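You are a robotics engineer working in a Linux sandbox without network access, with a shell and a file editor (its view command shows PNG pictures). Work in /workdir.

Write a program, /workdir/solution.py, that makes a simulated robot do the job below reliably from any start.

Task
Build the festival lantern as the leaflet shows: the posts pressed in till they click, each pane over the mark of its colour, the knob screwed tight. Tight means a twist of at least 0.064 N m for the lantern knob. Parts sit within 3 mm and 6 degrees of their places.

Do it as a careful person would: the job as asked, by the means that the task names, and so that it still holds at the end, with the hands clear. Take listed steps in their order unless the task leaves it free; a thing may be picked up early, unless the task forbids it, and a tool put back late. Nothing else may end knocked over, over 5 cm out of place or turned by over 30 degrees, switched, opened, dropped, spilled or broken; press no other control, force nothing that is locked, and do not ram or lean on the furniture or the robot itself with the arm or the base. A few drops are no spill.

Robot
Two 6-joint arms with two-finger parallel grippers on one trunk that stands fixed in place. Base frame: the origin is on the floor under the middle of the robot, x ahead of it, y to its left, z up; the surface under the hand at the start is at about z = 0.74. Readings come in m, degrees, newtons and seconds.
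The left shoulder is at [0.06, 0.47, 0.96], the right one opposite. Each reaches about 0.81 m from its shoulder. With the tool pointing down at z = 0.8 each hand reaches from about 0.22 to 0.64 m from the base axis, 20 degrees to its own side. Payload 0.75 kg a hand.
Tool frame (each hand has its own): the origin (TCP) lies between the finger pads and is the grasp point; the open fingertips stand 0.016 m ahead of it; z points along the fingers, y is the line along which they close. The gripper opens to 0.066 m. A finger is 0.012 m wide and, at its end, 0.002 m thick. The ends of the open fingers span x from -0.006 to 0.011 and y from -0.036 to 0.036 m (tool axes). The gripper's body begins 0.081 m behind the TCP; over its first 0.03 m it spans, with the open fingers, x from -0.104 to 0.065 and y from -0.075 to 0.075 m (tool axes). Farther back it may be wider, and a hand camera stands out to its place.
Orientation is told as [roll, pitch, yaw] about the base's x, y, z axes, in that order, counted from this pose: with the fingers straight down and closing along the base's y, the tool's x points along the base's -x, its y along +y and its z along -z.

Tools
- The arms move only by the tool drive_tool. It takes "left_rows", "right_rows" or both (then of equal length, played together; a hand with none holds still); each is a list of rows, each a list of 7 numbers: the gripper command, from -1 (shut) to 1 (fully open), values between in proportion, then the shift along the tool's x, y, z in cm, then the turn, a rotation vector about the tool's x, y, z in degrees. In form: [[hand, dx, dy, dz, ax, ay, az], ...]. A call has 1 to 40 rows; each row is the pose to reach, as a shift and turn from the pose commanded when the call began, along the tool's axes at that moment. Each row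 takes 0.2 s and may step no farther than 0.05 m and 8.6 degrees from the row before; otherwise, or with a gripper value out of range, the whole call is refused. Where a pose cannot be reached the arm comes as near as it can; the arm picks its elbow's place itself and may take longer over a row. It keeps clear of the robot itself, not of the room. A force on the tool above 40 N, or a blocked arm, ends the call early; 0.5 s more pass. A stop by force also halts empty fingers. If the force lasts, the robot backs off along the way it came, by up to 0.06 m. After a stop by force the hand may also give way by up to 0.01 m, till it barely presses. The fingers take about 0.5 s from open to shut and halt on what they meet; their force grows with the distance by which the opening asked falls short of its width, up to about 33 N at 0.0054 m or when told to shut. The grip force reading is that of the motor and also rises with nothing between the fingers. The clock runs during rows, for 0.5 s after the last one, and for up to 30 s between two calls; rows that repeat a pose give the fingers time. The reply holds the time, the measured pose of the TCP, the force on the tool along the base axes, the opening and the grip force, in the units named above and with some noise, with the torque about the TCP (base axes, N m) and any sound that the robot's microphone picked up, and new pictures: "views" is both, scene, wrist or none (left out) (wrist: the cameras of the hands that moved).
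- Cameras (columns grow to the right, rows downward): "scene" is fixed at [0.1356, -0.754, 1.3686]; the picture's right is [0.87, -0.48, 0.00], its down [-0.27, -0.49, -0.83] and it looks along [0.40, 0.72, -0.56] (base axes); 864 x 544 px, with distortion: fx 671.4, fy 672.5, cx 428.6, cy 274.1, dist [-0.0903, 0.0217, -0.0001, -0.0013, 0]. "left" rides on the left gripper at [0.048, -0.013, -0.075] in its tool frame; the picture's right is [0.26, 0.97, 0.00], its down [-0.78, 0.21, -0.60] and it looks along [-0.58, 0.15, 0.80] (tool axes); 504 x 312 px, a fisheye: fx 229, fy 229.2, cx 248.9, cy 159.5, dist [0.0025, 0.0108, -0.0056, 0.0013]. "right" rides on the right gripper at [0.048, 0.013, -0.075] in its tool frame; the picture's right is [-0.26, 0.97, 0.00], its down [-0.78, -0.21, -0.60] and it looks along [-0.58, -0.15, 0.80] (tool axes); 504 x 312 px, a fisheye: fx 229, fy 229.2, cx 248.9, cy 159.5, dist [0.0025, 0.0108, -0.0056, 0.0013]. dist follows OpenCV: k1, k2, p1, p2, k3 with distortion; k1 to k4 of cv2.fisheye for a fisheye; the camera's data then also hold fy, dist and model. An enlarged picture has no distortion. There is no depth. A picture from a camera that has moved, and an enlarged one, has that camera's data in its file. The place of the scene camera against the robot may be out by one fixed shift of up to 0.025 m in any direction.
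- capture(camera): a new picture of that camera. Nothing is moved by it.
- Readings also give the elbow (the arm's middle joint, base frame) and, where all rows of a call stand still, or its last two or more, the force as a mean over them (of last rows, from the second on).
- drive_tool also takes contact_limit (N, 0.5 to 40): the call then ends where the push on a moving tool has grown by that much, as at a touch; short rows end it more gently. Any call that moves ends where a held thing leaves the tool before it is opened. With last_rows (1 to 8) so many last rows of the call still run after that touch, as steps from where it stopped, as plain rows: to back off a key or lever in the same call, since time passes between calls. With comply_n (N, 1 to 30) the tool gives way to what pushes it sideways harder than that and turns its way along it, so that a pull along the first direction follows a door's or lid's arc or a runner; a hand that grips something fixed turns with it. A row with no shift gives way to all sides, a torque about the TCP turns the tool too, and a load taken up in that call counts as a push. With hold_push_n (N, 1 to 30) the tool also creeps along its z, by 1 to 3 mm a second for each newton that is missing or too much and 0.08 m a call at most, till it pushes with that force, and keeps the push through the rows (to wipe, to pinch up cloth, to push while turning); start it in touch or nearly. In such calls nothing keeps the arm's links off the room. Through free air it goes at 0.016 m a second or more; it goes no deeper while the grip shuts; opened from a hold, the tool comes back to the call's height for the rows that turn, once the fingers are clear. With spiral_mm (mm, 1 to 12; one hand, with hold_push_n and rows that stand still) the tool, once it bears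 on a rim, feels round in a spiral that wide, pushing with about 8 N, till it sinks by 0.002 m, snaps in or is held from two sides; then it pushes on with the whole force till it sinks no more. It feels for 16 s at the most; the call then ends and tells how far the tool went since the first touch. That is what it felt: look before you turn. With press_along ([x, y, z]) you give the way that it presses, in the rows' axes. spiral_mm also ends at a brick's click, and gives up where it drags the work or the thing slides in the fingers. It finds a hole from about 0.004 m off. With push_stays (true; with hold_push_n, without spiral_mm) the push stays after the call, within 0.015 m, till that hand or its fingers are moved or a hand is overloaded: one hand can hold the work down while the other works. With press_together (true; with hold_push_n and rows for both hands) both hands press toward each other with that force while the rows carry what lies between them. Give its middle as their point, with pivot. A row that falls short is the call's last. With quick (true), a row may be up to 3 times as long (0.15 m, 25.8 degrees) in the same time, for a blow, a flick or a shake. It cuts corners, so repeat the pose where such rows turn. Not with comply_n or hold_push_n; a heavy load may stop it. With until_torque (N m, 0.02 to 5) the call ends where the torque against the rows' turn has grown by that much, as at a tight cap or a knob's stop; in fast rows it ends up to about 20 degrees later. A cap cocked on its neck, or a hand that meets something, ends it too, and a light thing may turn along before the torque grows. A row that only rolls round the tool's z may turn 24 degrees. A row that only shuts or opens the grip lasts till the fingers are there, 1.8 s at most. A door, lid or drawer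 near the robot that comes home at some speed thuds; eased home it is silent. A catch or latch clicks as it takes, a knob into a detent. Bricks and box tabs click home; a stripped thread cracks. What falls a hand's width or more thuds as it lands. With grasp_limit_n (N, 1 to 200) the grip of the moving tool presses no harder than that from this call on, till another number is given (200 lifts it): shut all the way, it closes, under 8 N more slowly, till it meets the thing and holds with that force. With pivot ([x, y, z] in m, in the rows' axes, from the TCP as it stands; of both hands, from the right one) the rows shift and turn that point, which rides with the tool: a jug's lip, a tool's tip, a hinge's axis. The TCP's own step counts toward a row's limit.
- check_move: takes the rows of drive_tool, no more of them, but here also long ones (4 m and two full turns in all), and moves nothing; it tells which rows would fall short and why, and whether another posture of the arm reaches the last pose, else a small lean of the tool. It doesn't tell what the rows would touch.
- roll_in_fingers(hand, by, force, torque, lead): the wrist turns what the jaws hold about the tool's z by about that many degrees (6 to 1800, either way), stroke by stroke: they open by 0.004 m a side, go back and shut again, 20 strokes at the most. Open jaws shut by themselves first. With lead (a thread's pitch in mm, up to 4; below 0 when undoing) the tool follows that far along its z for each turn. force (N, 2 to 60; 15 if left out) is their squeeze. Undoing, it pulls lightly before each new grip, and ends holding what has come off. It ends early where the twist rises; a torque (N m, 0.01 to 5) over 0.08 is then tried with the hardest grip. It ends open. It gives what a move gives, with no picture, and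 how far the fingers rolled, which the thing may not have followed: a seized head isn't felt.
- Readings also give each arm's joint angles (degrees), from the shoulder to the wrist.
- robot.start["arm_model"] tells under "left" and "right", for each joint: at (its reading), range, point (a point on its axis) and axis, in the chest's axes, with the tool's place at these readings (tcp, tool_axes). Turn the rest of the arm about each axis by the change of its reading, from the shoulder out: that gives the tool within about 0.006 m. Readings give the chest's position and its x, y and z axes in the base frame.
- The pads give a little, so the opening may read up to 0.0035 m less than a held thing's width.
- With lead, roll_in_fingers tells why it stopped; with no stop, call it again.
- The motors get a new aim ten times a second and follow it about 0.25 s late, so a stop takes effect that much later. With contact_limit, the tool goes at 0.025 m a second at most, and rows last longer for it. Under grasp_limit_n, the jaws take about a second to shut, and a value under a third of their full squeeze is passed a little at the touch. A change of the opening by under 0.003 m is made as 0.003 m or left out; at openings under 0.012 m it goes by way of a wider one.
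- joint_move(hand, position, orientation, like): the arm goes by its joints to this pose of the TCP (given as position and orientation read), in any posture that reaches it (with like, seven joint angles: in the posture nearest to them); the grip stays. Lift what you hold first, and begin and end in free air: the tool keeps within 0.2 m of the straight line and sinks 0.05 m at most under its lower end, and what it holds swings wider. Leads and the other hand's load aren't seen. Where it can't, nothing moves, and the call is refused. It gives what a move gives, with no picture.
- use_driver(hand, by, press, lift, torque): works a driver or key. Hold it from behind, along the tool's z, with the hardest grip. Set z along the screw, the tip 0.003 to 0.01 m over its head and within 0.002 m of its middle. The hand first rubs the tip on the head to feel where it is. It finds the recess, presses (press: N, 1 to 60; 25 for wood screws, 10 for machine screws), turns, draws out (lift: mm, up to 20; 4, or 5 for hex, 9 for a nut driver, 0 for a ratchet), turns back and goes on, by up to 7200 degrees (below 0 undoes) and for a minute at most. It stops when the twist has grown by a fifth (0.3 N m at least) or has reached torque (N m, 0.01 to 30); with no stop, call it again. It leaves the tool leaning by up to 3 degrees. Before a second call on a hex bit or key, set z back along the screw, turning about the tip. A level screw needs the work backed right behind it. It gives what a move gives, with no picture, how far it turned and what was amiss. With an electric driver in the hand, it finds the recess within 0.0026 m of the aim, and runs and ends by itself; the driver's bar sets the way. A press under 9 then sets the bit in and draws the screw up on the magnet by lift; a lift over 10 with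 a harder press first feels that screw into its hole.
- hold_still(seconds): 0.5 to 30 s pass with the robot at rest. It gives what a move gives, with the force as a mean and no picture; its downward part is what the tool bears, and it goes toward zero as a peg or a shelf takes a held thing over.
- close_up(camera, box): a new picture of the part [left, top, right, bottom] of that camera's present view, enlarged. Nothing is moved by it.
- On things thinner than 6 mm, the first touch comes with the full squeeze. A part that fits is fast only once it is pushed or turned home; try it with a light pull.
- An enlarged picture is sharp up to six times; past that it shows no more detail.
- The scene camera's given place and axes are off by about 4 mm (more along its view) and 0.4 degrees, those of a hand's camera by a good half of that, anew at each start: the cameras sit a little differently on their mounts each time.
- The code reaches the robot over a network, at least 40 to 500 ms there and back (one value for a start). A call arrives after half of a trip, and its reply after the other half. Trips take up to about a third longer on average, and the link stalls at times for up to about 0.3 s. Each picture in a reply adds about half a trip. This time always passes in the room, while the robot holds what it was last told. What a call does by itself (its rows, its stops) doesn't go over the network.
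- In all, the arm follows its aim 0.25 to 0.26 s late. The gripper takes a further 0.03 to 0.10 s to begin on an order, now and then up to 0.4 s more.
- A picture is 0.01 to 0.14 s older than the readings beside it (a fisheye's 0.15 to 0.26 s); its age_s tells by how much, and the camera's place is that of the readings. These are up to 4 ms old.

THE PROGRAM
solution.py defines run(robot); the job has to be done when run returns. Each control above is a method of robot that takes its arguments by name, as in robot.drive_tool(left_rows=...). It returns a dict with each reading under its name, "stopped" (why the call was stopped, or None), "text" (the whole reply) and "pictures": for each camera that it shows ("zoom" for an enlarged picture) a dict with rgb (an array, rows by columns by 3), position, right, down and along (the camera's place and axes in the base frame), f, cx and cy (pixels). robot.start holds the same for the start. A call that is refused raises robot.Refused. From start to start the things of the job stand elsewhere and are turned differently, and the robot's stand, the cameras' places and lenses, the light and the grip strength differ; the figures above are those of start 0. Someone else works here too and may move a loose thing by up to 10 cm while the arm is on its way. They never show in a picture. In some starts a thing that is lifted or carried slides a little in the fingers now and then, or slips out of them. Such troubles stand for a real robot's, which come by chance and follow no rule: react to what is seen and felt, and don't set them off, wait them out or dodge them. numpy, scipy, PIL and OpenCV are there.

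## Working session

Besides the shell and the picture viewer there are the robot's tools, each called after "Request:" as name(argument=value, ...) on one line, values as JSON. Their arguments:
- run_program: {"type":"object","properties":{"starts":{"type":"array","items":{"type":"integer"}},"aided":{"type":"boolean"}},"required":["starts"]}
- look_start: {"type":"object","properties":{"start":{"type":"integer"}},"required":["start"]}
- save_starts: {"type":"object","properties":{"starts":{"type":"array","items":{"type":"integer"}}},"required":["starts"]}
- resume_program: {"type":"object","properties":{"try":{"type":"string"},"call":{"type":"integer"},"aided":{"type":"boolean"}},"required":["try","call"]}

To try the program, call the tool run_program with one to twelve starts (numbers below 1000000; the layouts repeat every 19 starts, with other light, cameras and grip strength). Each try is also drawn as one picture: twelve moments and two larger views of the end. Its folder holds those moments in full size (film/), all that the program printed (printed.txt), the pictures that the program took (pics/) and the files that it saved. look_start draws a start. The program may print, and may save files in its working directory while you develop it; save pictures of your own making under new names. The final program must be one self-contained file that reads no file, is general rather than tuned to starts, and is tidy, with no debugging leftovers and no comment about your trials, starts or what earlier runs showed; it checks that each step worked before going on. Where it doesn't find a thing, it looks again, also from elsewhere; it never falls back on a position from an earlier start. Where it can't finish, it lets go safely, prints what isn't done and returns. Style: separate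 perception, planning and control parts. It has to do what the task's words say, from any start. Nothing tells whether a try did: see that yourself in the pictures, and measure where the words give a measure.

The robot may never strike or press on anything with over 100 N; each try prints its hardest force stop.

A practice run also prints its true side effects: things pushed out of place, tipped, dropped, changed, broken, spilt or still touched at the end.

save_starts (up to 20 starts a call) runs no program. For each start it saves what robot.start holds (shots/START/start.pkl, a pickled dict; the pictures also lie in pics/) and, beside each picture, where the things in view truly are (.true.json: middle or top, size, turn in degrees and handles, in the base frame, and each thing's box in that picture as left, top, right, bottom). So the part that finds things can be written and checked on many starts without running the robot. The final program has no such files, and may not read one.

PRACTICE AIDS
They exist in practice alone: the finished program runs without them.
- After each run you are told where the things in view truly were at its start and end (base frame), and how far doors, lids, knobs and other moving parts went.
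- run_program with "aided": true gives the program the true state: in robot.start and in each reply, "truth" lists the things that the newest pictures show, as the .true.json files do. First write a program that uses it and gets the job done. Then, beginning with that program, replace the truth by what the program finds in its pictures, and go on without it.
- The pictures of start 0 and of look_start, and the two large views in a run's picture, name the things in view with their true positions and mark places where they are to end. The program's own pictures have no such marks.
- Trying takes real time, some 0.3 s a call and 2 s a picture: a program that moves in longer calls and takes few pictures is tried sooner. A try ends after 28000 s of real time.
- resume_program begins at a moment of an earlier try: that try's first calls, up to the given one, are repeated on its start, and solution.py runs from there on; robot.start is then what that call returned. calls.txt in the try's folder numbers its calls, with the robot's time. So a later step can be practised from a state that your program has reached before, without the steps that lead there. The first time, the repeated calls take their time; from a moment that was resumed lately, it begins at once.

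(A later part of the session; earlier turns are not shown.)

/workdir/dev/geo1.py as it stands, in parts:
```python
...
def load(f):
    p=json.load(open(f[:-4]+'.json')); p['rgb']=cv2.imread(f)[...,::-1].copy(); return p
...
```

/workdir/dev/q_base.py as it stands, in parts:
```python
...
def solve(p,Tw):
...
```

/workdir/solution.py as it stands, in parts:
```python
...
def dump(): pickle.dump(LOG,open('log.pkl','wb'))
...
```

```bash
mkdir -p /workdir/dev/src && cd /workdir/dev/src && cat > a_geometry.py <<'EOF'
"""Builds the festival lantern: candle, six posts, six panes, crown ring, dome and knob.

The file has five parts: geometry, the shapes of the things, perception, planning and
control; the job itself follows at the end. Units are metres, radians and newtons.
"""
import itertools

import cv2
import numpy as np
from scipy.optimize import least_squares
from scipy.spatial import ConvexHull
from scipy.spatial.transform import Rotation

MM = 1e-3
DEG = np.pi / 180
UP = np.array([0.0, 0.0, 1.0])
FINGERS_DOWN = np.diag([-1.0, 1.0, -1.0])
inv = np.linalg.inv
norm = np.linalg.norm


class Trouble(Exception):
    """A step could not be done."""


# ======================================================================================
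# Geometry
# ======================================================================================

def frame(rotation=np.eye(3), position=(0, 0, 0)):
    pose = np.eye(4)
    pose[:3, :3], pose[:3, 3] = rotation, position
    return pose


def turn(vector):
    return cv2.Rodrigues(np.asarray(vector, float))[0]


def shift(x=0.0, y=0.0, z=0.0):
    return frame(position=(x, y, z))


def upright(position, yaw=0.0):
    return frame(turn(UP * yaw), position)


def twist(step):
    """The pose that a shift and a rotation vector stand for."""
    return frame(turn(step[3:6]), step[:3])


def untwist(pose):
    return np.r_[pose[:3, 3], Rotation.from_matrix(pose[:3, :3]).as_rotvec()]


def gap(pose, target):
    """Shift and turn, along the base axes, that take a pose to a target."""
    return np.r_[target[:3, 3] - pose[:3, 3],
                 Rotation.from_matrix(target[:3, :3] @ pose[:3, :3].T).as_rotvec()]


def apply(pose, points):
    return np.asarray(points, float) @ pose[:3, :3].T + pose[:3, 3]


def unit(vectors):
    return vectors / np.maximum(norm(vectors, axis=-1, keepdims=True), 1e-12)


def heading(angle):
    return np.array([np.cos(angle), np.sin(angle), 0.0])


def bearing(vector):
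    return np.arctan2(vector[1], vector[0])


def yaw_of(pose):
    return bearing(pose[:3, 0])


def tilt_of(pose):
    return np.arccos(np.clip(pose[2, 2], -1, 1))


def wrap(angle, period=2 * np.pi):
    return (angle + period / 2) % period - period / 2


def polygon(radius, z, corners, start=0.0):
    angles = start + np.arange(corners) * 2 * np.pi / corners
    return np.c_[radius * np.cos(angles), radius * np.sin(angles), np.full(corners, z)]


def lathe(profile, corners=36, start=0.0):
    """The corners of a body of revolution with the given (radius, height) profile."""
    return np.vstack([polygon(r, z, corners, start) for r, z in profile])


def box(xs, ys, zs):
    return np.array(list(itertools.product(xs, ys, zs)), float)


def along_path(corners, step, closed=True, trim=0.0):
    """Points and tangents spread evenly along a polyline, keeping off its corners by trim."""
    corners = np.asarray(corners, float)
    ends = np.roll(corners, -1, axis=0)
    if not closed:
        corners, ends = corners[:-1], ends[:-1]
    tangents = unit(ends - corners)
    lengths = np.maximum(norm(ends - corners, axis=1) - 2 * trim, 0)
    edges = np.r_[0, np.cumsum(lengths)]
    count = max(int(edges[-1] / step), 1)
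    way = (np.arange(count) + 0.5) * edges[-1] / count
    i = np.clip(np.searchsorted(edges, way) - 1, 0, len(corners) - 1)
    return corners[i] + tangents[i] * (way - edges[i] + trim)[:, None], tangents[i]


class Solid:
    """A convex body, given by its corners."""

    def __init__(self, corners):
        hull = ConvexHull(corners)
        self.corners = np.asarray(corners)[hull.vertices]
        self.planes = np.unique(hull.equations.round(6), axis=0)
        self.middle = self.corners.mean(0)
        self.radius = norm(self.corners - self.middle, axis=1).max()

    def distance(self, points):
        """How far the points lie outside; a lower bound, and negative inside."""
        return (points @ self.planes[:, :3].T + self.planes[:, 3]).max(-1)

    def hides(self, eye, points, margin):
        """Whether the body, grown by the margin, lies between the eye and the points."""
        at_eye = self.planes[:, :3] @ eye + self.planes[:, 3] - margin
        slope = (points - eye) @ self.planes[:, :3].T
        slope = np.where(np.abs(slope) < 1e-12, 1e-12, slope)
        crossing = -at_eye / slope
        enter = np.where(slope < 0, crossing, 0).max(1)
        leave = np.where(slope > 0, crossing, 1).min(1)
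        return np.maximum(enter, 0) < np.minimum(leave, 1)

    def silhouette(self, eye, step):
        """Points and tangents of the outline that the body shows to the eye."""
        axis = unit(self.middle - eye)
        across = unit(np.cross(axis, [0.31, 0.57, 0.11]))
        rays = self.corners - eye
        flat = rays @ np.c_[across, np.cross(axis, across)] / (rays @ axis)[:, None]
        rim = cv2.convexHull((flat * 1000).astype(np.float32), returnPoints=False).ravel()
        return along_path(self.corners[rim], step)


EOF
cat > d_chain.py <<'EOF'
# ======================================================================================
# Planning
# ======================================================================================

JOINTS = [0, 1, 3, 4, 5, 6]          # the readings hold one entry that is no joint
LEAST_ELBOW = 33 * DEG               # straighter than this the arm cannot be placed well
LIMIT_MARGIN = 7 * DEG


def camera_pose(picture):
    axes = np.array([picture["right"], picture["down"], picture["along"]], float).T
    return frame(Rotation.from_matrix(axes).as_matrix(), picture["position"])


class Chain:
    """The kinematics of one arm. Joint angles are always those that the motors read."""

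    def __init__(self, start, side):
        model = start["arm_model"][side]
        chest = frame(np.array(start["chest axes"]).T, start["chest position"])
        self.home = np.array(model["at"])[JOINTS] * DEG
        self.axes = unit(np.array(model["axis"])[JOINTS] @ chest[:3, :3].T)
        self.points = apply(chest, np.array(model["point"])[JOINTS])
        self.limits = np.array(model["range"])[JOINTS] * DEG + [LIMIT_MARGIN, -LIMIT_MARGIN]
        self.limits[2, 0] = LEAST_ELBOW
        axes = Rotation.from_matrix(np.array(model["tool_axes"]).T).as_matrix()
        self.tool = chest @ frame(axes, model["tcp"])
        self.shoulder = self.points[1]
        self.hand_length = norm(self.tool[:3, 3] - self.points[4])
        self.given_mount = inv(self.tool) @ camera_pose(start["pictures"][side])
        self.mount = self.given_mount
        self.offsets = np.zeros(6)

    def links(self, q):
        """The tool's pose as the motors read it, with each joint's axis and point."""
        pose, axes, points = np.eye(4), np.empty((6, 3)), np.empty((6, 3))
        for j, (axis, point, angle) in enumerate(zip(self.axes, self.points, q - self.home)):
            axes[j], points[j] = pose[:3, :3] @ axis, pose[:3, :3] @ point + pose[:3, 3]
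            rotation = turn(axis * angle)
            pose = pose @ frame(rotation, point - rotation @ point)
        return pose @ self.tool, axes, points

    def read_pose(self, q):
        return self.links(q)[0]

    def pose(self, q):
        """Where the tool truly is."""
        return self.links(q + self.offsets)[0]

    def jacobian(self, q, point):
        """How a point that rides with the tool shifts and turns with each joint."""
        _, axes, points = self.links(q + self.offsets)
        return np.vstack([np.cross(axes, point - points).T, axes.T])

    def read_joints(self, target, seed):
        """The joint angles near the seed at which the motors read this pose, or None."""
        q = np.array(seed, float)
        for _ in range(30):
            pose, axes, points = self.links(q)
            error = np.r_[target[:3, 3] - pose[:3, 3],
                          cv2.Rodrigues(target[:3, :3] @ pose[:3, :3].T)[0].ravel()]
            if np.abs(error).max() < 2e-5:
                return q
            jac = np.vstack([np.cross(axes, pose[:3, 3] - points).T, axes.T])
            step = np.linalg.solve(jac.T @ jac + 1e-7 * np.eye(6), jac.T @ error)
            q += step * min(1, 0.5 / np.abs(step).max())
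        return None

    def wrist(self, pose):
        return pose[:3, 3] - self.hand_length * pose[:3, 2]

    def stretch(self, pose):
        return norm(self.wrist(pose) - self.shoulder)

    def joints(self, target, seed=None):
        """The joint angles, within their limits, that truly bring the tool to a pose, or None."""
        if not 0.2 < self.stretch(target) < 0.6:
            return None
        if seed is None:
            azimuth = bearing(self.wrist(target) - self.shoulder)
            roll = wrap(bearing(target[:3, 1]) - np.pi / 2 - azimuth)
            seed = np.array([azimuth * self.axes[0, 2], 0.5, 1.3, 0.0, 1.3, 0.0])
            seed[5] = roll * np.sign(self.links(seed)[1][5, 2])
        q = self.read_joints(target, seed + self.offsets)
        if q is None:
            return None
        q -= self.offsets
        return q if np.all((q > self.limits[:, 0]) & (q < self.limits[:, 1])) else None

    def picture_joints(self, picture, seed):
        q = self.read_joints(camera_pose(picture) @ inv(self.given_mount), seed)
        return seed if q is None else q

    def line(self, q, target, step):
        """Joint angles along the straight way of the tool to a pose, or None."""
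        start = self.pose(q)
        move = gap(start, target)
        count = int(np.ceil(max(norm(move[:3]) / step, norm(move[3:]) / (5 * DEG), 1)))
        path = []
        for share in np.arange(1, count + 1) / count:
            q = self.joints(frame(turn(move[3:] * share) @ start[:3, :3], start[:3, 3] + move[:3] * share), q)
            if q is None:
                return None
            path.append(q)
        return path

    def swing(self, q, goal):
        """Joint angles from one posture to another: the wrist goes straight and never winds up."""
        first, last = self.pose(q), self.pose(goal)
        a, b = self.wrist(first), self.wrist(last)
        far = max(norm(b - a), norm(last[:3, 3] - first[:3, 3]))
        count = int(np.ceil(max(far / 0.025, np.abs(goal - q).max() / (5 * DEG), 1)))
        path = []
        for share in np.arange(1, count) / count:
            between = q + (goal - q) * share
            rotation = self.pose(between)[:3, :3]
            found = self.joints(frame(rotation, a + (b - a) * share + self.hand_length * rotation[:, 2]), between)
            path.append(between if found is None else found)
        return path + [goal]


def calibrate(chains, sightings):
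    """Fits joint offsets and camera mounts to sightings of the lantern base.

    A sighting holds the arm's side, its joint angles, the base's pose in the camera's frame
    and a key that is the same for all sightings of the base in one place. Returns the base's
    pose for each key.
    """
    sides, keys = list(chains), sorted({s[3] for s in sightings})
    first = {}
    for side, q, seen, key in reversed(sightings):
        pose = chains[side].pose(q) @ chains[side].mount @ seen
        first[key] = [pose[0, 3], pose[1, 3], yaw_of(pose)]
    spread = np.tile(np.r_[[1.5 * DEG] * 6, [2 * MM] * 3, [0.25 * DEG] * 3], len(sides))

    def unpack(x):
        arms = {side: (x[12 * i:12 * i + 6], chains[side].given_mount @ twist(x[12 * i + 6:12 * i + 12]))
                for i, side in enumerate(sides)}
        rest = x[len(spread):]
        bases = {key: upright((*rest[1 + 3 * i:3 + 3 * i], rest[0]), rest[3 + 3 * i]) for i, key in enumerate(keys)}
        return arms, bases

    def errors(x):
        arms, bases = unpack(x)
        out = [x[:len(spread)] / spread, [(x[len(spread)] - TABLE - BASE_HEIGHT) / (2 * MM)]]
        for side, q, seen, key in sightings:
            offsets, mount = arms[side]
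            miss = inv(bases[key]) @ chains[side].read_pose(q + offsets) @ mount @ seen
            out += [miss[:3, 3] / (0.25 * MM), cv2.Rodrigues(miss[:3, :3])[0].ravel() / (0.1 * DEG)]
        return np.concatenate(out)

    guess = np.concatenate([np.r_[chains[side].offsets, untwist(inv(chains[side].given_mount) @ chains[side].mount)]
                            for side in sides] + [[TABLE + BASE_HEIGHT]] + [first[key] for key in keys])
    rough = least_squares(errors, guess, x_scale=0.01, max_nfev=10).x
    arms, bases = unpack(least_squares(errors, rough, x_scale=0.01, loss="soft_l1", f_scale=2, max_nfev=15).x)
    for side, (offsets, mount) in arms.items():
        chains[side].offsets, chains[side].mount = offsets, mount
    return bases


EOF
cat > b_shapes.py <<'EOF'
# ======================================================================================
# The shapes of the things
# ======================================================================================

TABLE = 0.74
BASE_HEIGHT = 22 * MM
SOCKET_CIRCLE = 62 * MM
MARK_COLOURS = ("pink", "orange", "teal") * 2

# The colours of the things under even light.
PAINT = {
    "pink": (205, 75, 145), "orange": (235, 130, 55), "teal": (45, 140, 150), "wood": (150, 95, 70),
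    "table": (205, 170, 125), "blue": (55, 75, 120), "red": (190, 40, 50), "brass": (165, 125, 35),
    "wax": (235, 225, 205), "grey": (70, 70, 78),
}


def contrast(left, right):
    """The way in which the colour changes across an edge, from its right to its left."""
    return unit(np.log(np.array(PAINT[left], float) / PAINT[right]))


class Shape:
    """Convex solids, and the edges by which a camera can place them.

    outlined are those solids whose silhouettes show; lines are (points, tangents) or
    (points, tangents, contrast) of edges that are fixed on the thing.
    """

    def __init__(self, solids=(), outlined=(), lines=(), step=2 * MM):
        self.outlined = [Solid(corners) for corners in outlined]
        self.solids = [Solid(corners) for corners in solids] + self.outlined
        self.lines, self.step = list(lines), step
        self.corners = np.vstack([solid.corners for solid in self.solids])
        self.hull = Solid(self.corners)

    def edges(self, eye):
        """Points, tangents and contrasts of the edges that the thing does not hide itself."""
        parts = self.lines + [solid.silhouette(eye, self.step) for solid in self.outlined]
        points, tangents = (np.vstack([part[i] for part in parts]) for i in (0, 1))
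        tints = np.vstack([np.tile(part[2] if len(part) > 2 else np.zeros(3), (len(part[0]), 1)) for part in parts])
        shown = ~self.hides(eye, points, -0.15 * MM)
        return points[shown], tangents[shown], tints[shown]

    def hides(self, eye, points, margin):
        hidden = np.zeros(len(points), bool)
        near = np.flatnonzero(self.hull.hides(eye, points, max(margin, 0)))
        if len(near):
            for solid in self.solids:
                hidden[near] |= solid.hides(eye, points[near], margin)
        return hidden


def mark_corners(k):
    corners = [(48 * MM, -17 * MM, 0), (72 * MM, -17 * MM, 0), (72 * MM, 17 * MM, 0), (48 * MM, 17 * MM, 0)]
    return apply(upright((0, 0, 0), (30 + 60 * k) * DEG), corners)


def make_base(with_rim):
    """The base's frame lies in the middle of its top, with x toward socket 0."""
    lines = [(*along_path(mark_corners(k), 3 * MM, trim=1.5 * MM), contrast(colour, "wood"))
             for k, colour in enumerate(MARK_COLOURS)]
    if with_rim:
        lines.append(along_path(polygon(88 * MM, 0, 6), 4 * MM, trim=2 * MM))
    return Shape([lathe([(88 * MM, -BASE_HEIGHT), (88 * MM, 0)], 6)], lines=lines)


BASE = make_base(True)
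BASE_MARKS = make_base(False)

# One finger in the tool's frame, with its pad in the plane y = 0, and the gripper's body.
FINGER_PARTS = [
    np.vstack([box((-6, 6), (0, 3), [16]), box((-19, 19), (0, 17), [-32])]) * MM,
    np.vstack([box((-19, 19), (0, 17), [-32]), box((-26, 26), (-2, 28), [-48, -81])]) * MM,
]
FINGERS = [Shape([part * [1, side, 1] for part in FINGER_PARTS]) for side in (1, -1)]


EOF
cat > c_vision.py <<'EOF'
# ======================================================================================
# Perception
# ======================================================================================

class Lens:
    """A pinhole or fisheye projection."""

    def __init__(self, data):
        self.focal = np.array([data["f"], data.get("fy", data["f"])], float)
        self.centre = np.array([data["cx"], data["cy"]], float)
        self.fisheye = np.array(data["dist"], float) if data.get("model") == "fisheye" else None
        self.size = np.array(data["rgb"].shape[1::-1])

    def project(self, rays):
        if self.fisheye is None:
            return self.centre + self.focal * rays[..., :2] / np.maximum(rays[..., 2:], 1e-4)
        off = np.maximum(norm(rays[..., :2], axis=-1, keepdims=True), 1e-9)
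        angle = np.arctan2(off, rays[..., 2:])
        k1, k2, k3, k4 = self.fisheye
        a2 = np.minimum(angle, 1.5) ** 2
        return self.centre + self.focal * rays[..., :2] / off * angle * (1 + a2 * (k1 + a2 * (k2 + a2 * (k3 + a2 * k4))))

    def inside(self, pixels, border=2):
        within = np.all((pixels > border) & (pixels < self.size - 1 - border), axis=-1)
        if self.fisheye is not None:
            within &= norm(pixels - self.centre, axis=-1) < 0.49 * self.size[0]
        return within


class Picture:
    """What a hand's camera saw, with the camera's true pose and the things that block its view."""

    def __init__(self, data, pose, blockers):
        self.lens, self.rgb = Lens(data), np.asarray(data["rgb"], np.float32)
        self.smooth = cv2.GaussianBlur(self.rgb, (0, 0), 0.8)
        self.pose, self.blockers = pose, blockers

    @property
    def eye(self):
        return self.pose[:3, 3]

    def project(self, points):
        return self.lens.project((points - self.eye) @ self.pose[:3, :3])

    def shows(self, points, others=()):
        """Whether the points lie in the picture, clear of the fingers and of other things."""
        shown = self.lens.inside(self.project(points))
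        for (shape, pose), margin in [(b, 1.5 * MM) for b in self.blockers] + [(o, 0.7 * MM) for o in others]:
            rest = np.flatnonzero(shown)
            if len(rest):
                local = inv(pose)
                shown[rest] = ~shape.hides(apply(local, self.eye), apply(local, points[rest]), margin)
        return shown

    def sample(self, pixels, image=None):
        pixels = pixels.astype(np.float32).reshape(len(pixels), -1, 2)
        return cv2.remap(self.smooth if image is None else image, pixels, None, cv2.INTER_LINEAR,
                         borderMode=cv2.BORDER_REPLICATE)


class Probes:
    """Short scan lines across the edges that a thing would show in a picture."""

    SPACING = 0.5

    def __init__(self, picture, shape, pose, reach, others):
        points, tangents, tints = shape.edges(apply(inv(pose), picture.eye))
        world = apply(pose, points)
        shown = picture.shows(world, others)
        points, tangents, tints, world = points[shown], tangents[shown], tints[shown], world[shown]
        pixels = picture.project(world)
        moves = np.stack([picture.project(world + 1e-5 * axis) - pixels for axis in pose[:3, :3].T], -1) / 1e-5
        along = np.einsum("nij,nj->ni", moves, tangents)
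        across = unit(along[:, ::-1] * [1, -1])
        pull = np.einsum("ni,nij->nj", across, moves)
        self.count = len(points)
        self.scale = norm(pull, axis=1)                       # pixels for each metre
        self.jacobian = np.c_[pull, np.cross(points, pull)]   # pixels for each unit of twist
        self.weight = np.minimum(norm(along, axis=1) / np.maximum(self.scale, 1e-9), 1)
        if not self.count:
            return
        self.half = int(np.clip(reach * np.median(self.scale), 2.5, 90) / self.SPACING) + 2
        self.offsets = np.arange(-self.half, self.half + 1) * self.SPACING
        lines = pixels[:, None] + across[:, None] * self.offsets[:, None]
        colours = np.mean([picture.sample(lines + (unit(along) * k)[:, None]) for k in (-1.5, 0, 1.5)], axis=0)
        change = np.gradient(colours, self.SPACING, axis=1)
        self.steepness = norm(change, axis=2)
        relative = change / (colours + 15)
        strength = self.steepness / (norm(colours, axis=2) + 40)
        agreement = np.einsum("nsc,nc->ns", unit(relative), tints)
        gate = np.where(tints.any(1)[:, None], np.clip(agreement * 2 - 0.4, 0, 1), 1)
        self.response = np.tanh((strength / 0.025) ** 1.5) * gate * picture.lens.inside(lines, 1)
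        self.peaks = np.zeros(self.response.shape, bool)
        middle = self.steepness[:, 1:-1]
        self.peaks[:, 1:-1] = (middle > self.steepness[:, :-2]) & (middle >= self.steepness[:, 2:])
        self.quality = self.peaks * self.response * np.sqrt(self.steepness / (self.steepness.max(1, keepdims=True) + 1e-6))

    def scores(self, steps, blur):
        """How well the edges are met after each of these twists."""
        kernel = np.exp(-0.5 * (np.arange(-3 * blur, 3 * blur + 0.1, self.SPACING) / blur) ** 2)
        side = len(kernel) // 2
        padded = np.pad(self.quality, ((0, 0), (side, len(kernel))))
        spread = np.max([padded[:, i:i + len(self.offsets)] * k for i, k in enumerate(kernel)], axis=0)
        spread[:, [0, -1]] = 0
        spread = (spread * self.weight[:, None]).astype(np.float32)
        rows = np.arange(self.count)
        out = []
        for chunk in np.array_split(steps, len(steps) // 2000 + 1):
            index = np.clip(np.rint(chunk @ self.jacobian.T / self.SPACING).astype(int) + self.half, 0, 2 * self.half)
            out.append(spread[rows, index].sum(1))
        return np.concatenate(out)

    def match(self, reach):
        """For each scan line the offset of the likeliest edge, in pixels, and its strength."""
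        sigma = np.maximum(reach * self.scale / 1.5, 1.2)[:, None]
        i = np.clip((self.quality * np.exp(-0.5 * (self.offsets / sigma) ** 2)).argmax(1), 1, 2 * self.half - 1)
        rows = np.arange(self.count)
        before, top, after = (self.steepness[rows, i + k] for k in (-1, 0, 1))
        fine = np.clip(0.5 * (before - after) / np.minimum(before - 2 * top + after, -1e-6), -1, 1)
        return self.offsets[i] + fine * self.SPACING, self.response[rows, i] * self.peaks[rows, i]


class Fit:
    """A pose found in pictures: share is the part of the expected edges that was met."""

    def __init__(self, pose, share=0.0, count=0, covariance=None):
        self.pose, self.share, self.count, self.covariance = pose, share, count, covariance


def spread_of(shifts, turns):
    """A covariance of twists from standard deviations in millimetres and degrees."""
    return np.diag(np.r_[np.broadcast_to(shifts, 3) * MM, np.broadcast_to(turns, 3) * DEG] ** 2)


def scan_poses(pictures, shape, pose, covariance, others, keep):
    """The best few poses on a grid that spans the uncertainty of the given pose."""
    root = np.linalg.cholesky(covariance)
    first = [p for p in (Probes(picture, shape, pose, 0, others) for picture in pictures) if p.count]
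    if not first:
        return [pose]
    moved = np.vstack([p.jacobian @ root / p.scale[:, None] for p in first])
    probes = [p for p in (Probes(picture, shape, pose, 2.5 * norm(moved, axis=1).max(), others) for picture in pictures)
              if p.count]
    effect = np.vstack([p.jacobian @ root for p in probes])
    values, directions = np.linalg.eigh(effect.T @ effect / len(effect))
    sizes = np.sqrt(np.maximum(values, 1e-12))
    cell = 1.2
    while np.prod(2 * np.floor(2.5 * sizes / cell) + 1) > 30000:
        cell *= 1.15
    grid = np.stack(np.meshgrid(*[np.arange(-n, n + 1) * cell / size for size, n in
                                  zip(sizes, np.floor(2.5 * sizes / cell))]), -1).reshape(-1, 6)
    grid = grid[norm(grid, axis=1) < 3.2]
    steps = grid @ directions.T @ root.T
    scores = sum(p.scores(steps, 0.75 * cell) for p in probes) / len(effect) - 0.004 * (grid ** 2).sum(1)
    best = []
    for _ in range(keep):
        i = scores.argmax()
        best.append(pose @ twist(steps[i]))
        scores[norm((grid - grid[i]) * sizes, axis=1) < 2.5 * cell] = -np.inf
        if np.isinf(scores.max()):
            break
    return best


def refine_pose(pictures, shape, pose, expected, covariance, others, reaches):
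    """Pulls the thing's edges onto those of the pictures, from a pose that is nearly right."""
    stiffness = inv(covariance)
    fit = Fit(pose)
    for reach in reaches:
        probes = [p for p in (Probes(picture, shape, pose, reach, others) for picture in pictures) if p.count]
        if not probes:
            return fit
        offsets, strengths = (np.concatenate(x) for x in zip(*[p.match(reach) for p in probes]))
        jacobian, scale, weight = (np.concatenate([getattr(p, name) for p in probes])
                                   for name in ("jacobian", "scale", "weight"))
        noise = np.hypot(0.3, 0.1 * MM * scale)
        drift = untwist(inv(expected) @ pose)
        step = np.zeros(6)
        for width in np.geomspace(np.maximum(reach * scale / 2, noise), noise, 6):
            miss = offsets - jacobian @ step
            trust = 0.25 * weight * strengths / (1 + (miss / width) ** 2) ** 2 / noise ** 2
            information = jacobian.T @ (jacobian * trust[:, None]) + stiffness
            step = np.linalg.solve(information, jacobian.T @ (trust * offsets) - stiffness @ drift)
        pose = pose @ twist(step)
        met = weight * np.minimum(2 * strengths, 1) * np.exp(-0.5 * ((offsets - jacobian @ step) / (2 * noise)) ** 2)
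        fit = Fit(pose, met.sum() / weight.sum(), met.sum(), inv(information))
    return fit


def fit_pose(pictures, shape, expected, covariance, others=(), keep=3):
    """The pose near the expected one at which the shape fits the pictures best."""
    fits = [refine_pose(pictures, shape, pose, expected, covariance, others, (1.5 * MM, 0.8 * MM, 0.5 * MM))
            for pose in scan_poses(pictures, shape, expected, covariance, others, keep)]

    def merit(fit):
        drift = untwist(inv(expected) @ fit.pose)
        return fit.share - 0.004 * drift @ np.linalg.solve(covariance, drift)

    return max(fits, key=merit)


def colour_likeness(rgb, colour):
    """From 0 to 1, how much each pixel has the hue and depth of a paint, however bright."""
    def chroma(values):
        logs = np.log(np.asarray(values, np.float32) + 10)
        return logs - logs.mean(-1, keepdims=True)

    pixels, paint = chroma(rgb), chroma(PAINT[colour])
    depth = norm(pixels, axis=-1) + 1e-6
    cosine = pixels @ unit(paint) / depth
    return (np.clip((cosine - 0.8) / 0.12, 0, 1) * np.clip(depth / norm(paint) * 5 - 1.2, 0, 1)).astype(np.float32)


class TopView:
    """A grid over the table, onto which pictures are laid as if all they show lay at one height."""

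    def __init__(self, low, high, cell):
        self.low, self.cell = np.asarray(low, float), cell
        self.xs, self.ys = (np.arange(a, b, cell) for a, b in zip(low, high))

    def lay(self, pictures, images, z):
        """The mean of the images (one for each picture) where seen, and how often each cell is seen."""
        points = np.stack([*np.meshgrid(self.xs, self.ys, indexing="ij"), np.full((len(self.xs), len(self.ys)), z)], -1)
        total, seen = 0, 0
        for picture, image in zip(pictures, images):
            shown = picture.shows(points.reshape(-1, 3)).reshape(points.shape[:2])
            total = total + picture.sample(picture.project(points), image).reshape(*shown.shape, -1) * shown[..., None]
            seen = seen + shown
        return total / np.maximum(seen, 1)[..., None], seen

    def correlate(self, layer, points, weights):
        """For each cell the weighted sum of the layer at these points around it."""
        index = np.rint(points[:, :2] / self.cell).astype(int)
        half = np.abs(index).max()
        kernel = np.zeros((2 * half + 1, 2 * half + 1), np.float32)
        np.add.at(kernel, tuple((index + half).T), weights)
        return cv2.filter2D(layer.astype(np.float32), -1, kernel, borderType=cv2.BORDER_CONSTANT)

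    def place(self, index):
        return self.low + np.array(index) * self.cell


def disc_points(radius, cell):
    points = box(np.arange(-radius, radius, cell), np.arange(-radius, radius, cell), [0])
    return points[norm(points, axis=1) < radius]


def spot_base(picture, low, high):
    """The likeliest pose of the base in one picture by its pink and teal marks, and its score."""
    view = TopView(low, high, 3 * MM)
    z = TABLE + BASE_HEIGHT
    layers = view.lay([picture], [np.dstack([colour_likeness(picture.smooth, c) for c in ("pink", "teal")])], z)[0]
    disc = disc_points(0.095, 1.5 * MM)
    weights = []
    for colour in ("pink", "teal"):
        marks = [Solid(np.vstack([mark_corners(k) + UP, mark_corners(k) - UP]))
                 for k in range(6) if MARK_COLOURS[k] == colour]
        outside = np.min([mark.distance(disc) for mark in marks], axis=0)
        weights.append(np.where(outside < 0, 1.0, np.where(outside > 6 * MM, -0.5, 0)) / (2 * (outside < 0).sum()))
    best = (-np.inf, None)
    for yaw in np.arange(0, np.pi, 6 * DEG):
        points = apply(upright((0, 0, 0), yaw), disc)
        score = sum(view.correlate(layers[..., i], points, weights[i]) for i in range(2))
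        index = np.unravel_index(score.argmax(), score.shape)
        if score[index] > best[0]:
            best = (score[index], upright((*view.place(index), z), yaw))
    return best[1], best[0]


EOF
cat > f_arm.py <<'EOF'
# ======================================================================================
# Control
# ======================================================================================

FULL_OPENING = 0.066
STIFFNESS = np.array([250.0, 320.0, 180.0, 60.0, 135.0, 60.0])     # N m for each radian


class Arm:
    """Drives one arm in joint space, making up for the sag and the friction of its joints."""

    def __init__(self, robot, side):
        self.robot, self.side = robot, side
        self.chain = Chain(robot.start, side)
        self.lens = Lens(robot.start["pictures"][side])
        self.sag = np.array([0.0, 1.1, 0.45, 0.0, 0.0, 0.0]) * DEG
        self.play = np.array([0.12, 0.8, 0.4, 0.25, 0.25, 0.2]) * DEG
        self.sense = np.zeros(6)
        self.grip = 1.0
        self.absorb(robot.start)
        self.aim = self.q.copy()
        self.commanded = self.chain.read_pose(self.q)

    def absorb(self, reply):
        """Takes over the readings of a reply; the pose read sharpens the rounded joint angles."""
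        def reading(name):
            return np.array(reply[f"{self.side}_{name}"], float)

        rotation = Rotation.from_euler("xyz", reading("orientation"), degrees=True).as_matrix() @ FINGERS_DOWN
        self.measured = frame(rotation, reading("position"))
        q = reading("joint angles")[JOINTS] * DEG
        pose, axes, points = self.chain.links(q)
        weights = 1 / np.r_[[0.05 * MM] * 3, [0.03 * DEG] * 3]
        jac = np.vstack([np.cross(axes, pose[:3, 3] - points).T, axes.T]) * weights[:, None]
        self.q = q + np.linalg.solve(jac.T @ jac + np.eye(6) / (0.04 * DEG) ** 2,
                                     jac.T @ (gap(pose, self.measured) * weights))
        self.pose = self.chain.pose(self.q)
        self.opening = float(reading("gripper_width"))
        self.force = np.array(reply.get(f"{self.side}_mean force", reading("force")), float)
        self.reply = reply

    def anchor(self):
        """Rises a little by a joint move, after which the commanded pose is known exactly."""
        target = shift(z=0.015) @ self.measured
        angles = Rotation.from_matrix(target[:3, :3] @ FINGERS_DOWN).as_euler("xyz", degrees=True)
        like = self.reply[f"{self.side}_joint angles"]
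        self.absorb(self.robot.joint_move(hand=self.side, position=target[:3, 3].tolist(),
                                          orientation=angles.tolist(), like=like))
        self.recommand(target)

    def recommand(self, pose):
        self.commanded = pose
        aim = self.chain.read_joints(pose, self.q)
        self.aim = self.q.copy() if aim is None else aim

    def drive(self, aims, **options):
        """Plays commanded joint angles as rows. Returns why the arm was stopped, or None."""
        steps, last = [], self.aim
        for aim in aims:
            move = gap(self.chain.read_pose(last), self.chain.read_pose(aim))
            count = int(np.ceil(max(norm(move[:3]) / 0.045, norm(move[3:]) / (7.8 * DEG), 1)))
            steps += [last + (aim - last) * (i + 1) / count for i in range(count)]
            last = aim
        while steps:
            poses, rows = [self.chain.read_pose(aim) for aim in steps[:40]], []
            for pose in poses:
                row = untwist(inv(self.commanded) @ pose)
                if norm(row[3:]) > 165 * DEG:
                    break
                rows.append([self.grip, *(row[:3] * 100).tolist(), *(row[3:] / DEG).tolist()])
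            reply = self.robot.drive_tool(**{f"{self.side}_rows": rows}, **options)
            self.absorb(reply)
            short = [text for name, text in reply.items() if "out of reach" in name]
            if reply["stopped"] or short:
                self.recommand(self.measured)
                return reply["stopped"] or short[0]
            self.commanded, self.aim, steps = poses[len(rows) - 1], steps[len(rows) - 1], steps[len(rows):]
        return None

    def aims_for(self, path):
        """The commands that lead the joints along a path: each leads its joint by the friction's play."""
        aims, turned = [], self.q.copy()
        self.travel = np.zeros(6)
        for q in path:
            moving = np.abs(q - turned) > 0.04 * DEG
            sense = np.where(moving, np.sign(q - turned), self.sense)
            self.travel = np.where(sense == self.sense, self.travel, 0) + np.where(moving, np.abs(q - turned), 0)
            self.sense, turned = sense, np.where(moving, q, turned)
            aims.append(q - self.sag + self.play * self.sense)
        return aims

    def learn(self):
        """Updates sag and play from where the joints that moved freely came to rest."""
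        miss = np.where(self.travel > 0.3 * DEG, self.q - self.aim - self.sag + self.play * self.sense, 0)
        miss = np.clip(miss, -0.6 * DEG, 0.6 * DEG)
        self.sag += 0.35 * miss
        self.play = np.clip(self.play - 0.25 * miss * self.sense, 0.05 * DEG, 2 * DEG)

    def follow(self, path, free=True, **options):
        """Goes along a path of joint angles; free tells that nothing is touched on the way."""
        stopped = self.drive(self.aims_for(path), **options)
        if free and not stopped:
            self.learn()
        return stopped

    def set_opening(self, opening):
        self.grip = float(np.clip(2 * opening / FULL_OPENING - 1, -1, 1))

    def fingers(self, pose=None, opening=None):
        """The two fingers as shapes with their poses."""
        pose = self.pose if pose is None else pose
        half = (self.opening if opening is None else opening) / 2
        return [(FINGERS[0], pose @ shift(y=half)), (FINGERS[1], pose @ shift(y=-half))]

    def as_picture(self, data):
        q = self.chain.picture_joints(data, self.q)
        tool = self.chain.pose(q)
        picture = Picture(data, tool @ self.chain.mount, self.fingers(tool))
        picture.q, picture.tool = q, tool
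        return picture

    def capture(self):
        return self.as_picture(self.robot.capture(camera=self.side)["pictures"][self.side])

    def close_up(self, points, border=4):
        """An enlarged picture of the part of the view in which these points lie."""
        pixels = self.lens.project(apply(inv(self.pose @ self.chain.mount), points))
        low = np.clip(pixels.min(0) - border, 0, self.lens.size - 30)
        high = np.clip(pixels.max(0) + border, low + 30, self.lens.size)
        reply = self.robot.close_up(camera=self.side, box=[int(v) for v in (*low, *high)])
        return self.as_picture(reply["pictures"]["zoom"])


EOF
cd .. && cat > hooks.py <<'EOF'


# ---------------------------------------------------------------- development hooks
import pickle, time, traceback
np.set_printoptions(suppress=True, precision=2, linewidth=200)
LOG = []; PICS = []; MOVES = []; NOTES = []
def _strip(r):
    r = dict(r); r['pictures'] = {c: {k: v for k, v in p.items() if k != 'rgb'} for c, p in r.get('pictures', {}).items()}; return r
class Rec:
    def __init__(s, robot):
        s.r = robot; s.start = robot.start; s.Refused = robot.Refused; s.real = {}; s.t = 0; s.truth = robot.start.get('truth')
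        LOG.append(('start', {}, _strip(robot.start)))
    def __getattr__(s, name):
        f = getattr(s.r, name)
        def g(**k):
            t0 = time.time(); r = f(**k); s.real[name] = s.real.get(name, 0) + time.time() - t0
            LOG.append((name, k, _strip(r))); s.t = r.get('t', s.t); s.truth = r.get('truth', s.truth)
            return r
        return g
_as_picture = Arm.as_picture
def _as_picture2(self, data):
    p = _as_picture(self, data); p.index = len(PICS)
    PICS.append(dict(side=self.side, pose=p.pose, tool=p.tool, q=p.q, opening=self.opening, call=len(LOG) - 1, f=data['f'], cx=data['cx'], cy=data['cy'], position=np.array(data['position'])))
    return p
Arm.as_picture = _as_picture2
_follow = Arm.follow
def _follow2(self, path, *a, **k):
    q0 = self.q.copy(); sag, play = self.sag.copy(), self.play.copy(); r = _follow(self, path, *a, **k)
    MOVES.append(dict(side=self.side, q0=q0, path=np.array(path), q=self.q.copy(), aim=self.aim.copy(), sense=self.sense.copy(), travel=self.travel.copy(), sag=sag, play=play, stopped=r, call=len(LOG) - 1, k=k, a=a))
    return r
Arm.follow = _follow2
_run = globals().get('run')
def run(robot):
    robot = Rec(robot); t0 = time.time(); globals()['ROBOT'] = robot
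    try:
        (globals().get('experiment') or _run)(robot)
    except Exception:
        traceback.print_exc(); print(traceback.format_exc()[-1500:])
    finally:
        pickle.dump(dict(log=LOG, pics=PICS, moves=MOVES, notes=NOTES), open('log.pkl', 'wb'))
        print('real %.0f s' % (time.time() - t0), {k: round(v) for k, v in robot.real.items()}, 'pics', len(PICS), 'cpu %.0f' % time.process_time())
EOF
cat > build.sh <<'EOF'
#!/bin/bash
# build.sh [extra files] -> dev build ; build.sh final -> clean build.  Always writes dev/sol.py (importable, no hooks)
cd /workdir/dev
cat src/*.py > sol.py
if [ "$1" = final ]; then cp sol.py ../solution.py; else cat sol.py hooks.py "$@" > ../solution.py; fi
python3 -c "import ast;ast.parse(open('/workdir/solution.py').read())" && wc -l ../solution.py
EOF
chmod +x build.sh; ./build.sh
cat > t_base.py <<'EOF'
import pickle,json,time
from sol import *
np.set_printoptions(suppress=True,precision=2)
class Fake: pass
for i in range(19):
    st=pickle.load(open(f'../shots/{i}/start.pkl','rb')); r=Fake(); r.start=st
    b=[t for t in json.load(open(f'../shots/{i}/pics/000_scene.true.json'))['things'] if t['name']=='lantern base'][0]
    for side in ('right','left'):
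        a=Arm(r,side); p=a.as_picture(st['pictures'][side]); t0=time.time()
        T,s=spot_base(p,(.15,-.4),(.7,.4)); t1=time.time()
        f=fit_pose([p],BASE_MARKS,T,spread_of((3,3,10),(3,3,3)))
        print(i,side,round(s,2),((T[:2,3]-b['centre'][:2])*1e3),round(wrap(yaw_of(T)-b['yaw']*DEG,np.pi)/DEG),'fit',round(f.share,2),round(f.count),round(tilt_of(f.pose)/DEG,1),round(t1-t0,1),round(time.time()-t1,1),end=' | ')
    print()
EOF
python3 t_base.py
```

```text
834 ../solution.py
0 right 0.46 [-22.   4.] 2 fit 0.78 97 3.2 0.4 0.0 | 0 left 0.53 [26. 34.] 2 fit 0.73 105 5.0 0.3 0.0 | 
1 right 0.75 [  2. -12.] 2 fit 0.96 168 2.3 0.4 0.0 | 1 left 0.77 [17.  6.] -4 fit 0.86 158 2.9 0.3 0.0 | 
2 right 0.78 [-3. -1.] 1 fit 0.94 175 0.7 0.4 0.0 | 2 left 0.36 [-24.   5.] -5 fit 0.96 66 0.7 0.4 0.0 | 
3 right 0.87 [ 3. 12.] 1 fit 0.89 163 1.3 0.3 0.0 | 3 left 0.51 [  6. -33.] -5 fit 0.66 90 5.5 0.3 0.0 | 
4 right 0.51 [-2. -1.] -1 fit 0.96 108 1.6 0.4 0.0 | 4 left 0.62 [-8. 17.] -1 fit 0.88 115 2.6 0.3 0.0 | 
5 right 0.81 [-38.  18.] 1 fit 0.96 192 6.8 0.4 0.0 | 5 left 0.62 [ 4. 18.] -5 fit 0.71 100 3.3 0.4 0.0 | 
6 right 0.69 [6. 5.] -1 fit 0.95 171 1.3 0.4 0.0 | 6 left 0.75 [-9. 14.] -1 fit 0.97 177 2.4 0.4 0.0 | 
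7 right 0.59 [ 29. -21.] 3 fit 0.96 159 4.0 0.4 0.0 | 7 left 0.28 [-13.  21.] -3 fit 0.93 42 2.0 0.3 0.0 | 
8 right 0.61 [-11.   6.] 1 fit 0.94 149 3.0 0.4 0.0 | 8 left 0.71 [ -2. -18.] 1 fit 0.88 152 1.6 0.3 0.0 | 
9 right 0.8 [ -6. -14.] 4 fit 0.91 172 2.4 0.4 0.0 | 9 left 0.42 [ 3. -2.] -2 fit 0.98 91 0.6 0.4 0.0 | 
10 right 0.45 [-4. 17.] 2 fit 0.97 101 1.3 0.3 0.0 | 10 left 0.22 [209. 377.] 68 fit 0.11 21 1.2 0.3 0.0 | 
11 right 0.88 [ 6. -2.] -3 fit 0.98 194 0.8 0.4 0.0 | 11 left 0.41 [ 6. -8.] 3 fit 0.95 66 0.6 0.3 0.0 | 
12 right 0.6 [ 20. -13.] 2 fit 0.92 149 4.0 0.4 0.0 | 12 left 0.17 [-43. 344.] -70 fit 0.25 11 0.9 0.3 0.0 | 
13 right 0.81 [3. 4.] 2 fit 0.92 176 0.9 0.4 0.0 | 13 left 0.41 [15. 22.] 2 fit 0.91 91 5.5 0.3 0.0 | 
14 right 0.6 [ -2. -11.] 0 fit 0.86 137 2.2 0.4 0.0 | 14 left 0.41 [-14. -17.] 0 fit 0.78 66 2.1 0.4 0.0 | 
15 right 0.63 [-8. -5.] -2 fit 0.97 133 3.5 0.4 0.0 | 15 left 0.43 [ 16. -20.] 4 fit 0.64 66 3.8 0.3 0.0 | 
16 right 0.86 [2. 1.] 2 fit 0.92 180 1.9 0.3 0.0 | 16 left 0.44 [-19.  -8.] -4 fit 0.98 69 1.8 0.4 0.0 | 
17 right 0.89 [-25.  32.] -3 fit 0.97 173 7.3 0.3 0.0 | 17 left 0.56 [  2. -25.] 3 fit 0.76 82 3.6 0.4 0.0 | 
18 right 0.61 [  6. -11.] -2 fit 0.97 145 2.2 0.4 0.0 | 18 left 0.72 [-6.  7.] -2 fit 0.88 151 2.4 0.4 0.0 | 
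```

```bash
cd /workdir && ls dev dev/src && wc -l dev/src/*.py
```

```text
dev:
an1.py
an2.py
an3.py
an4.py
an5.py
an6.py
base_exp.py
build.sh
e1.py
e2.py
e3.py
geo1.py
hooks.py
kin.py
mont.py
plot.py
q_base.py
sol.py
src
t_base.py

dev/src:
a_geometry.py
b_shapes.py
c_vision.py
d_chain.py
f_arm.py
  153 dev/src/a_geometry.py
   78 dev/src/b_shapes.py
  269 dev/src/c_vision.py
  160 dev/src/d_chain.py
  133 dev/src/f_arm.py
  793 total
```

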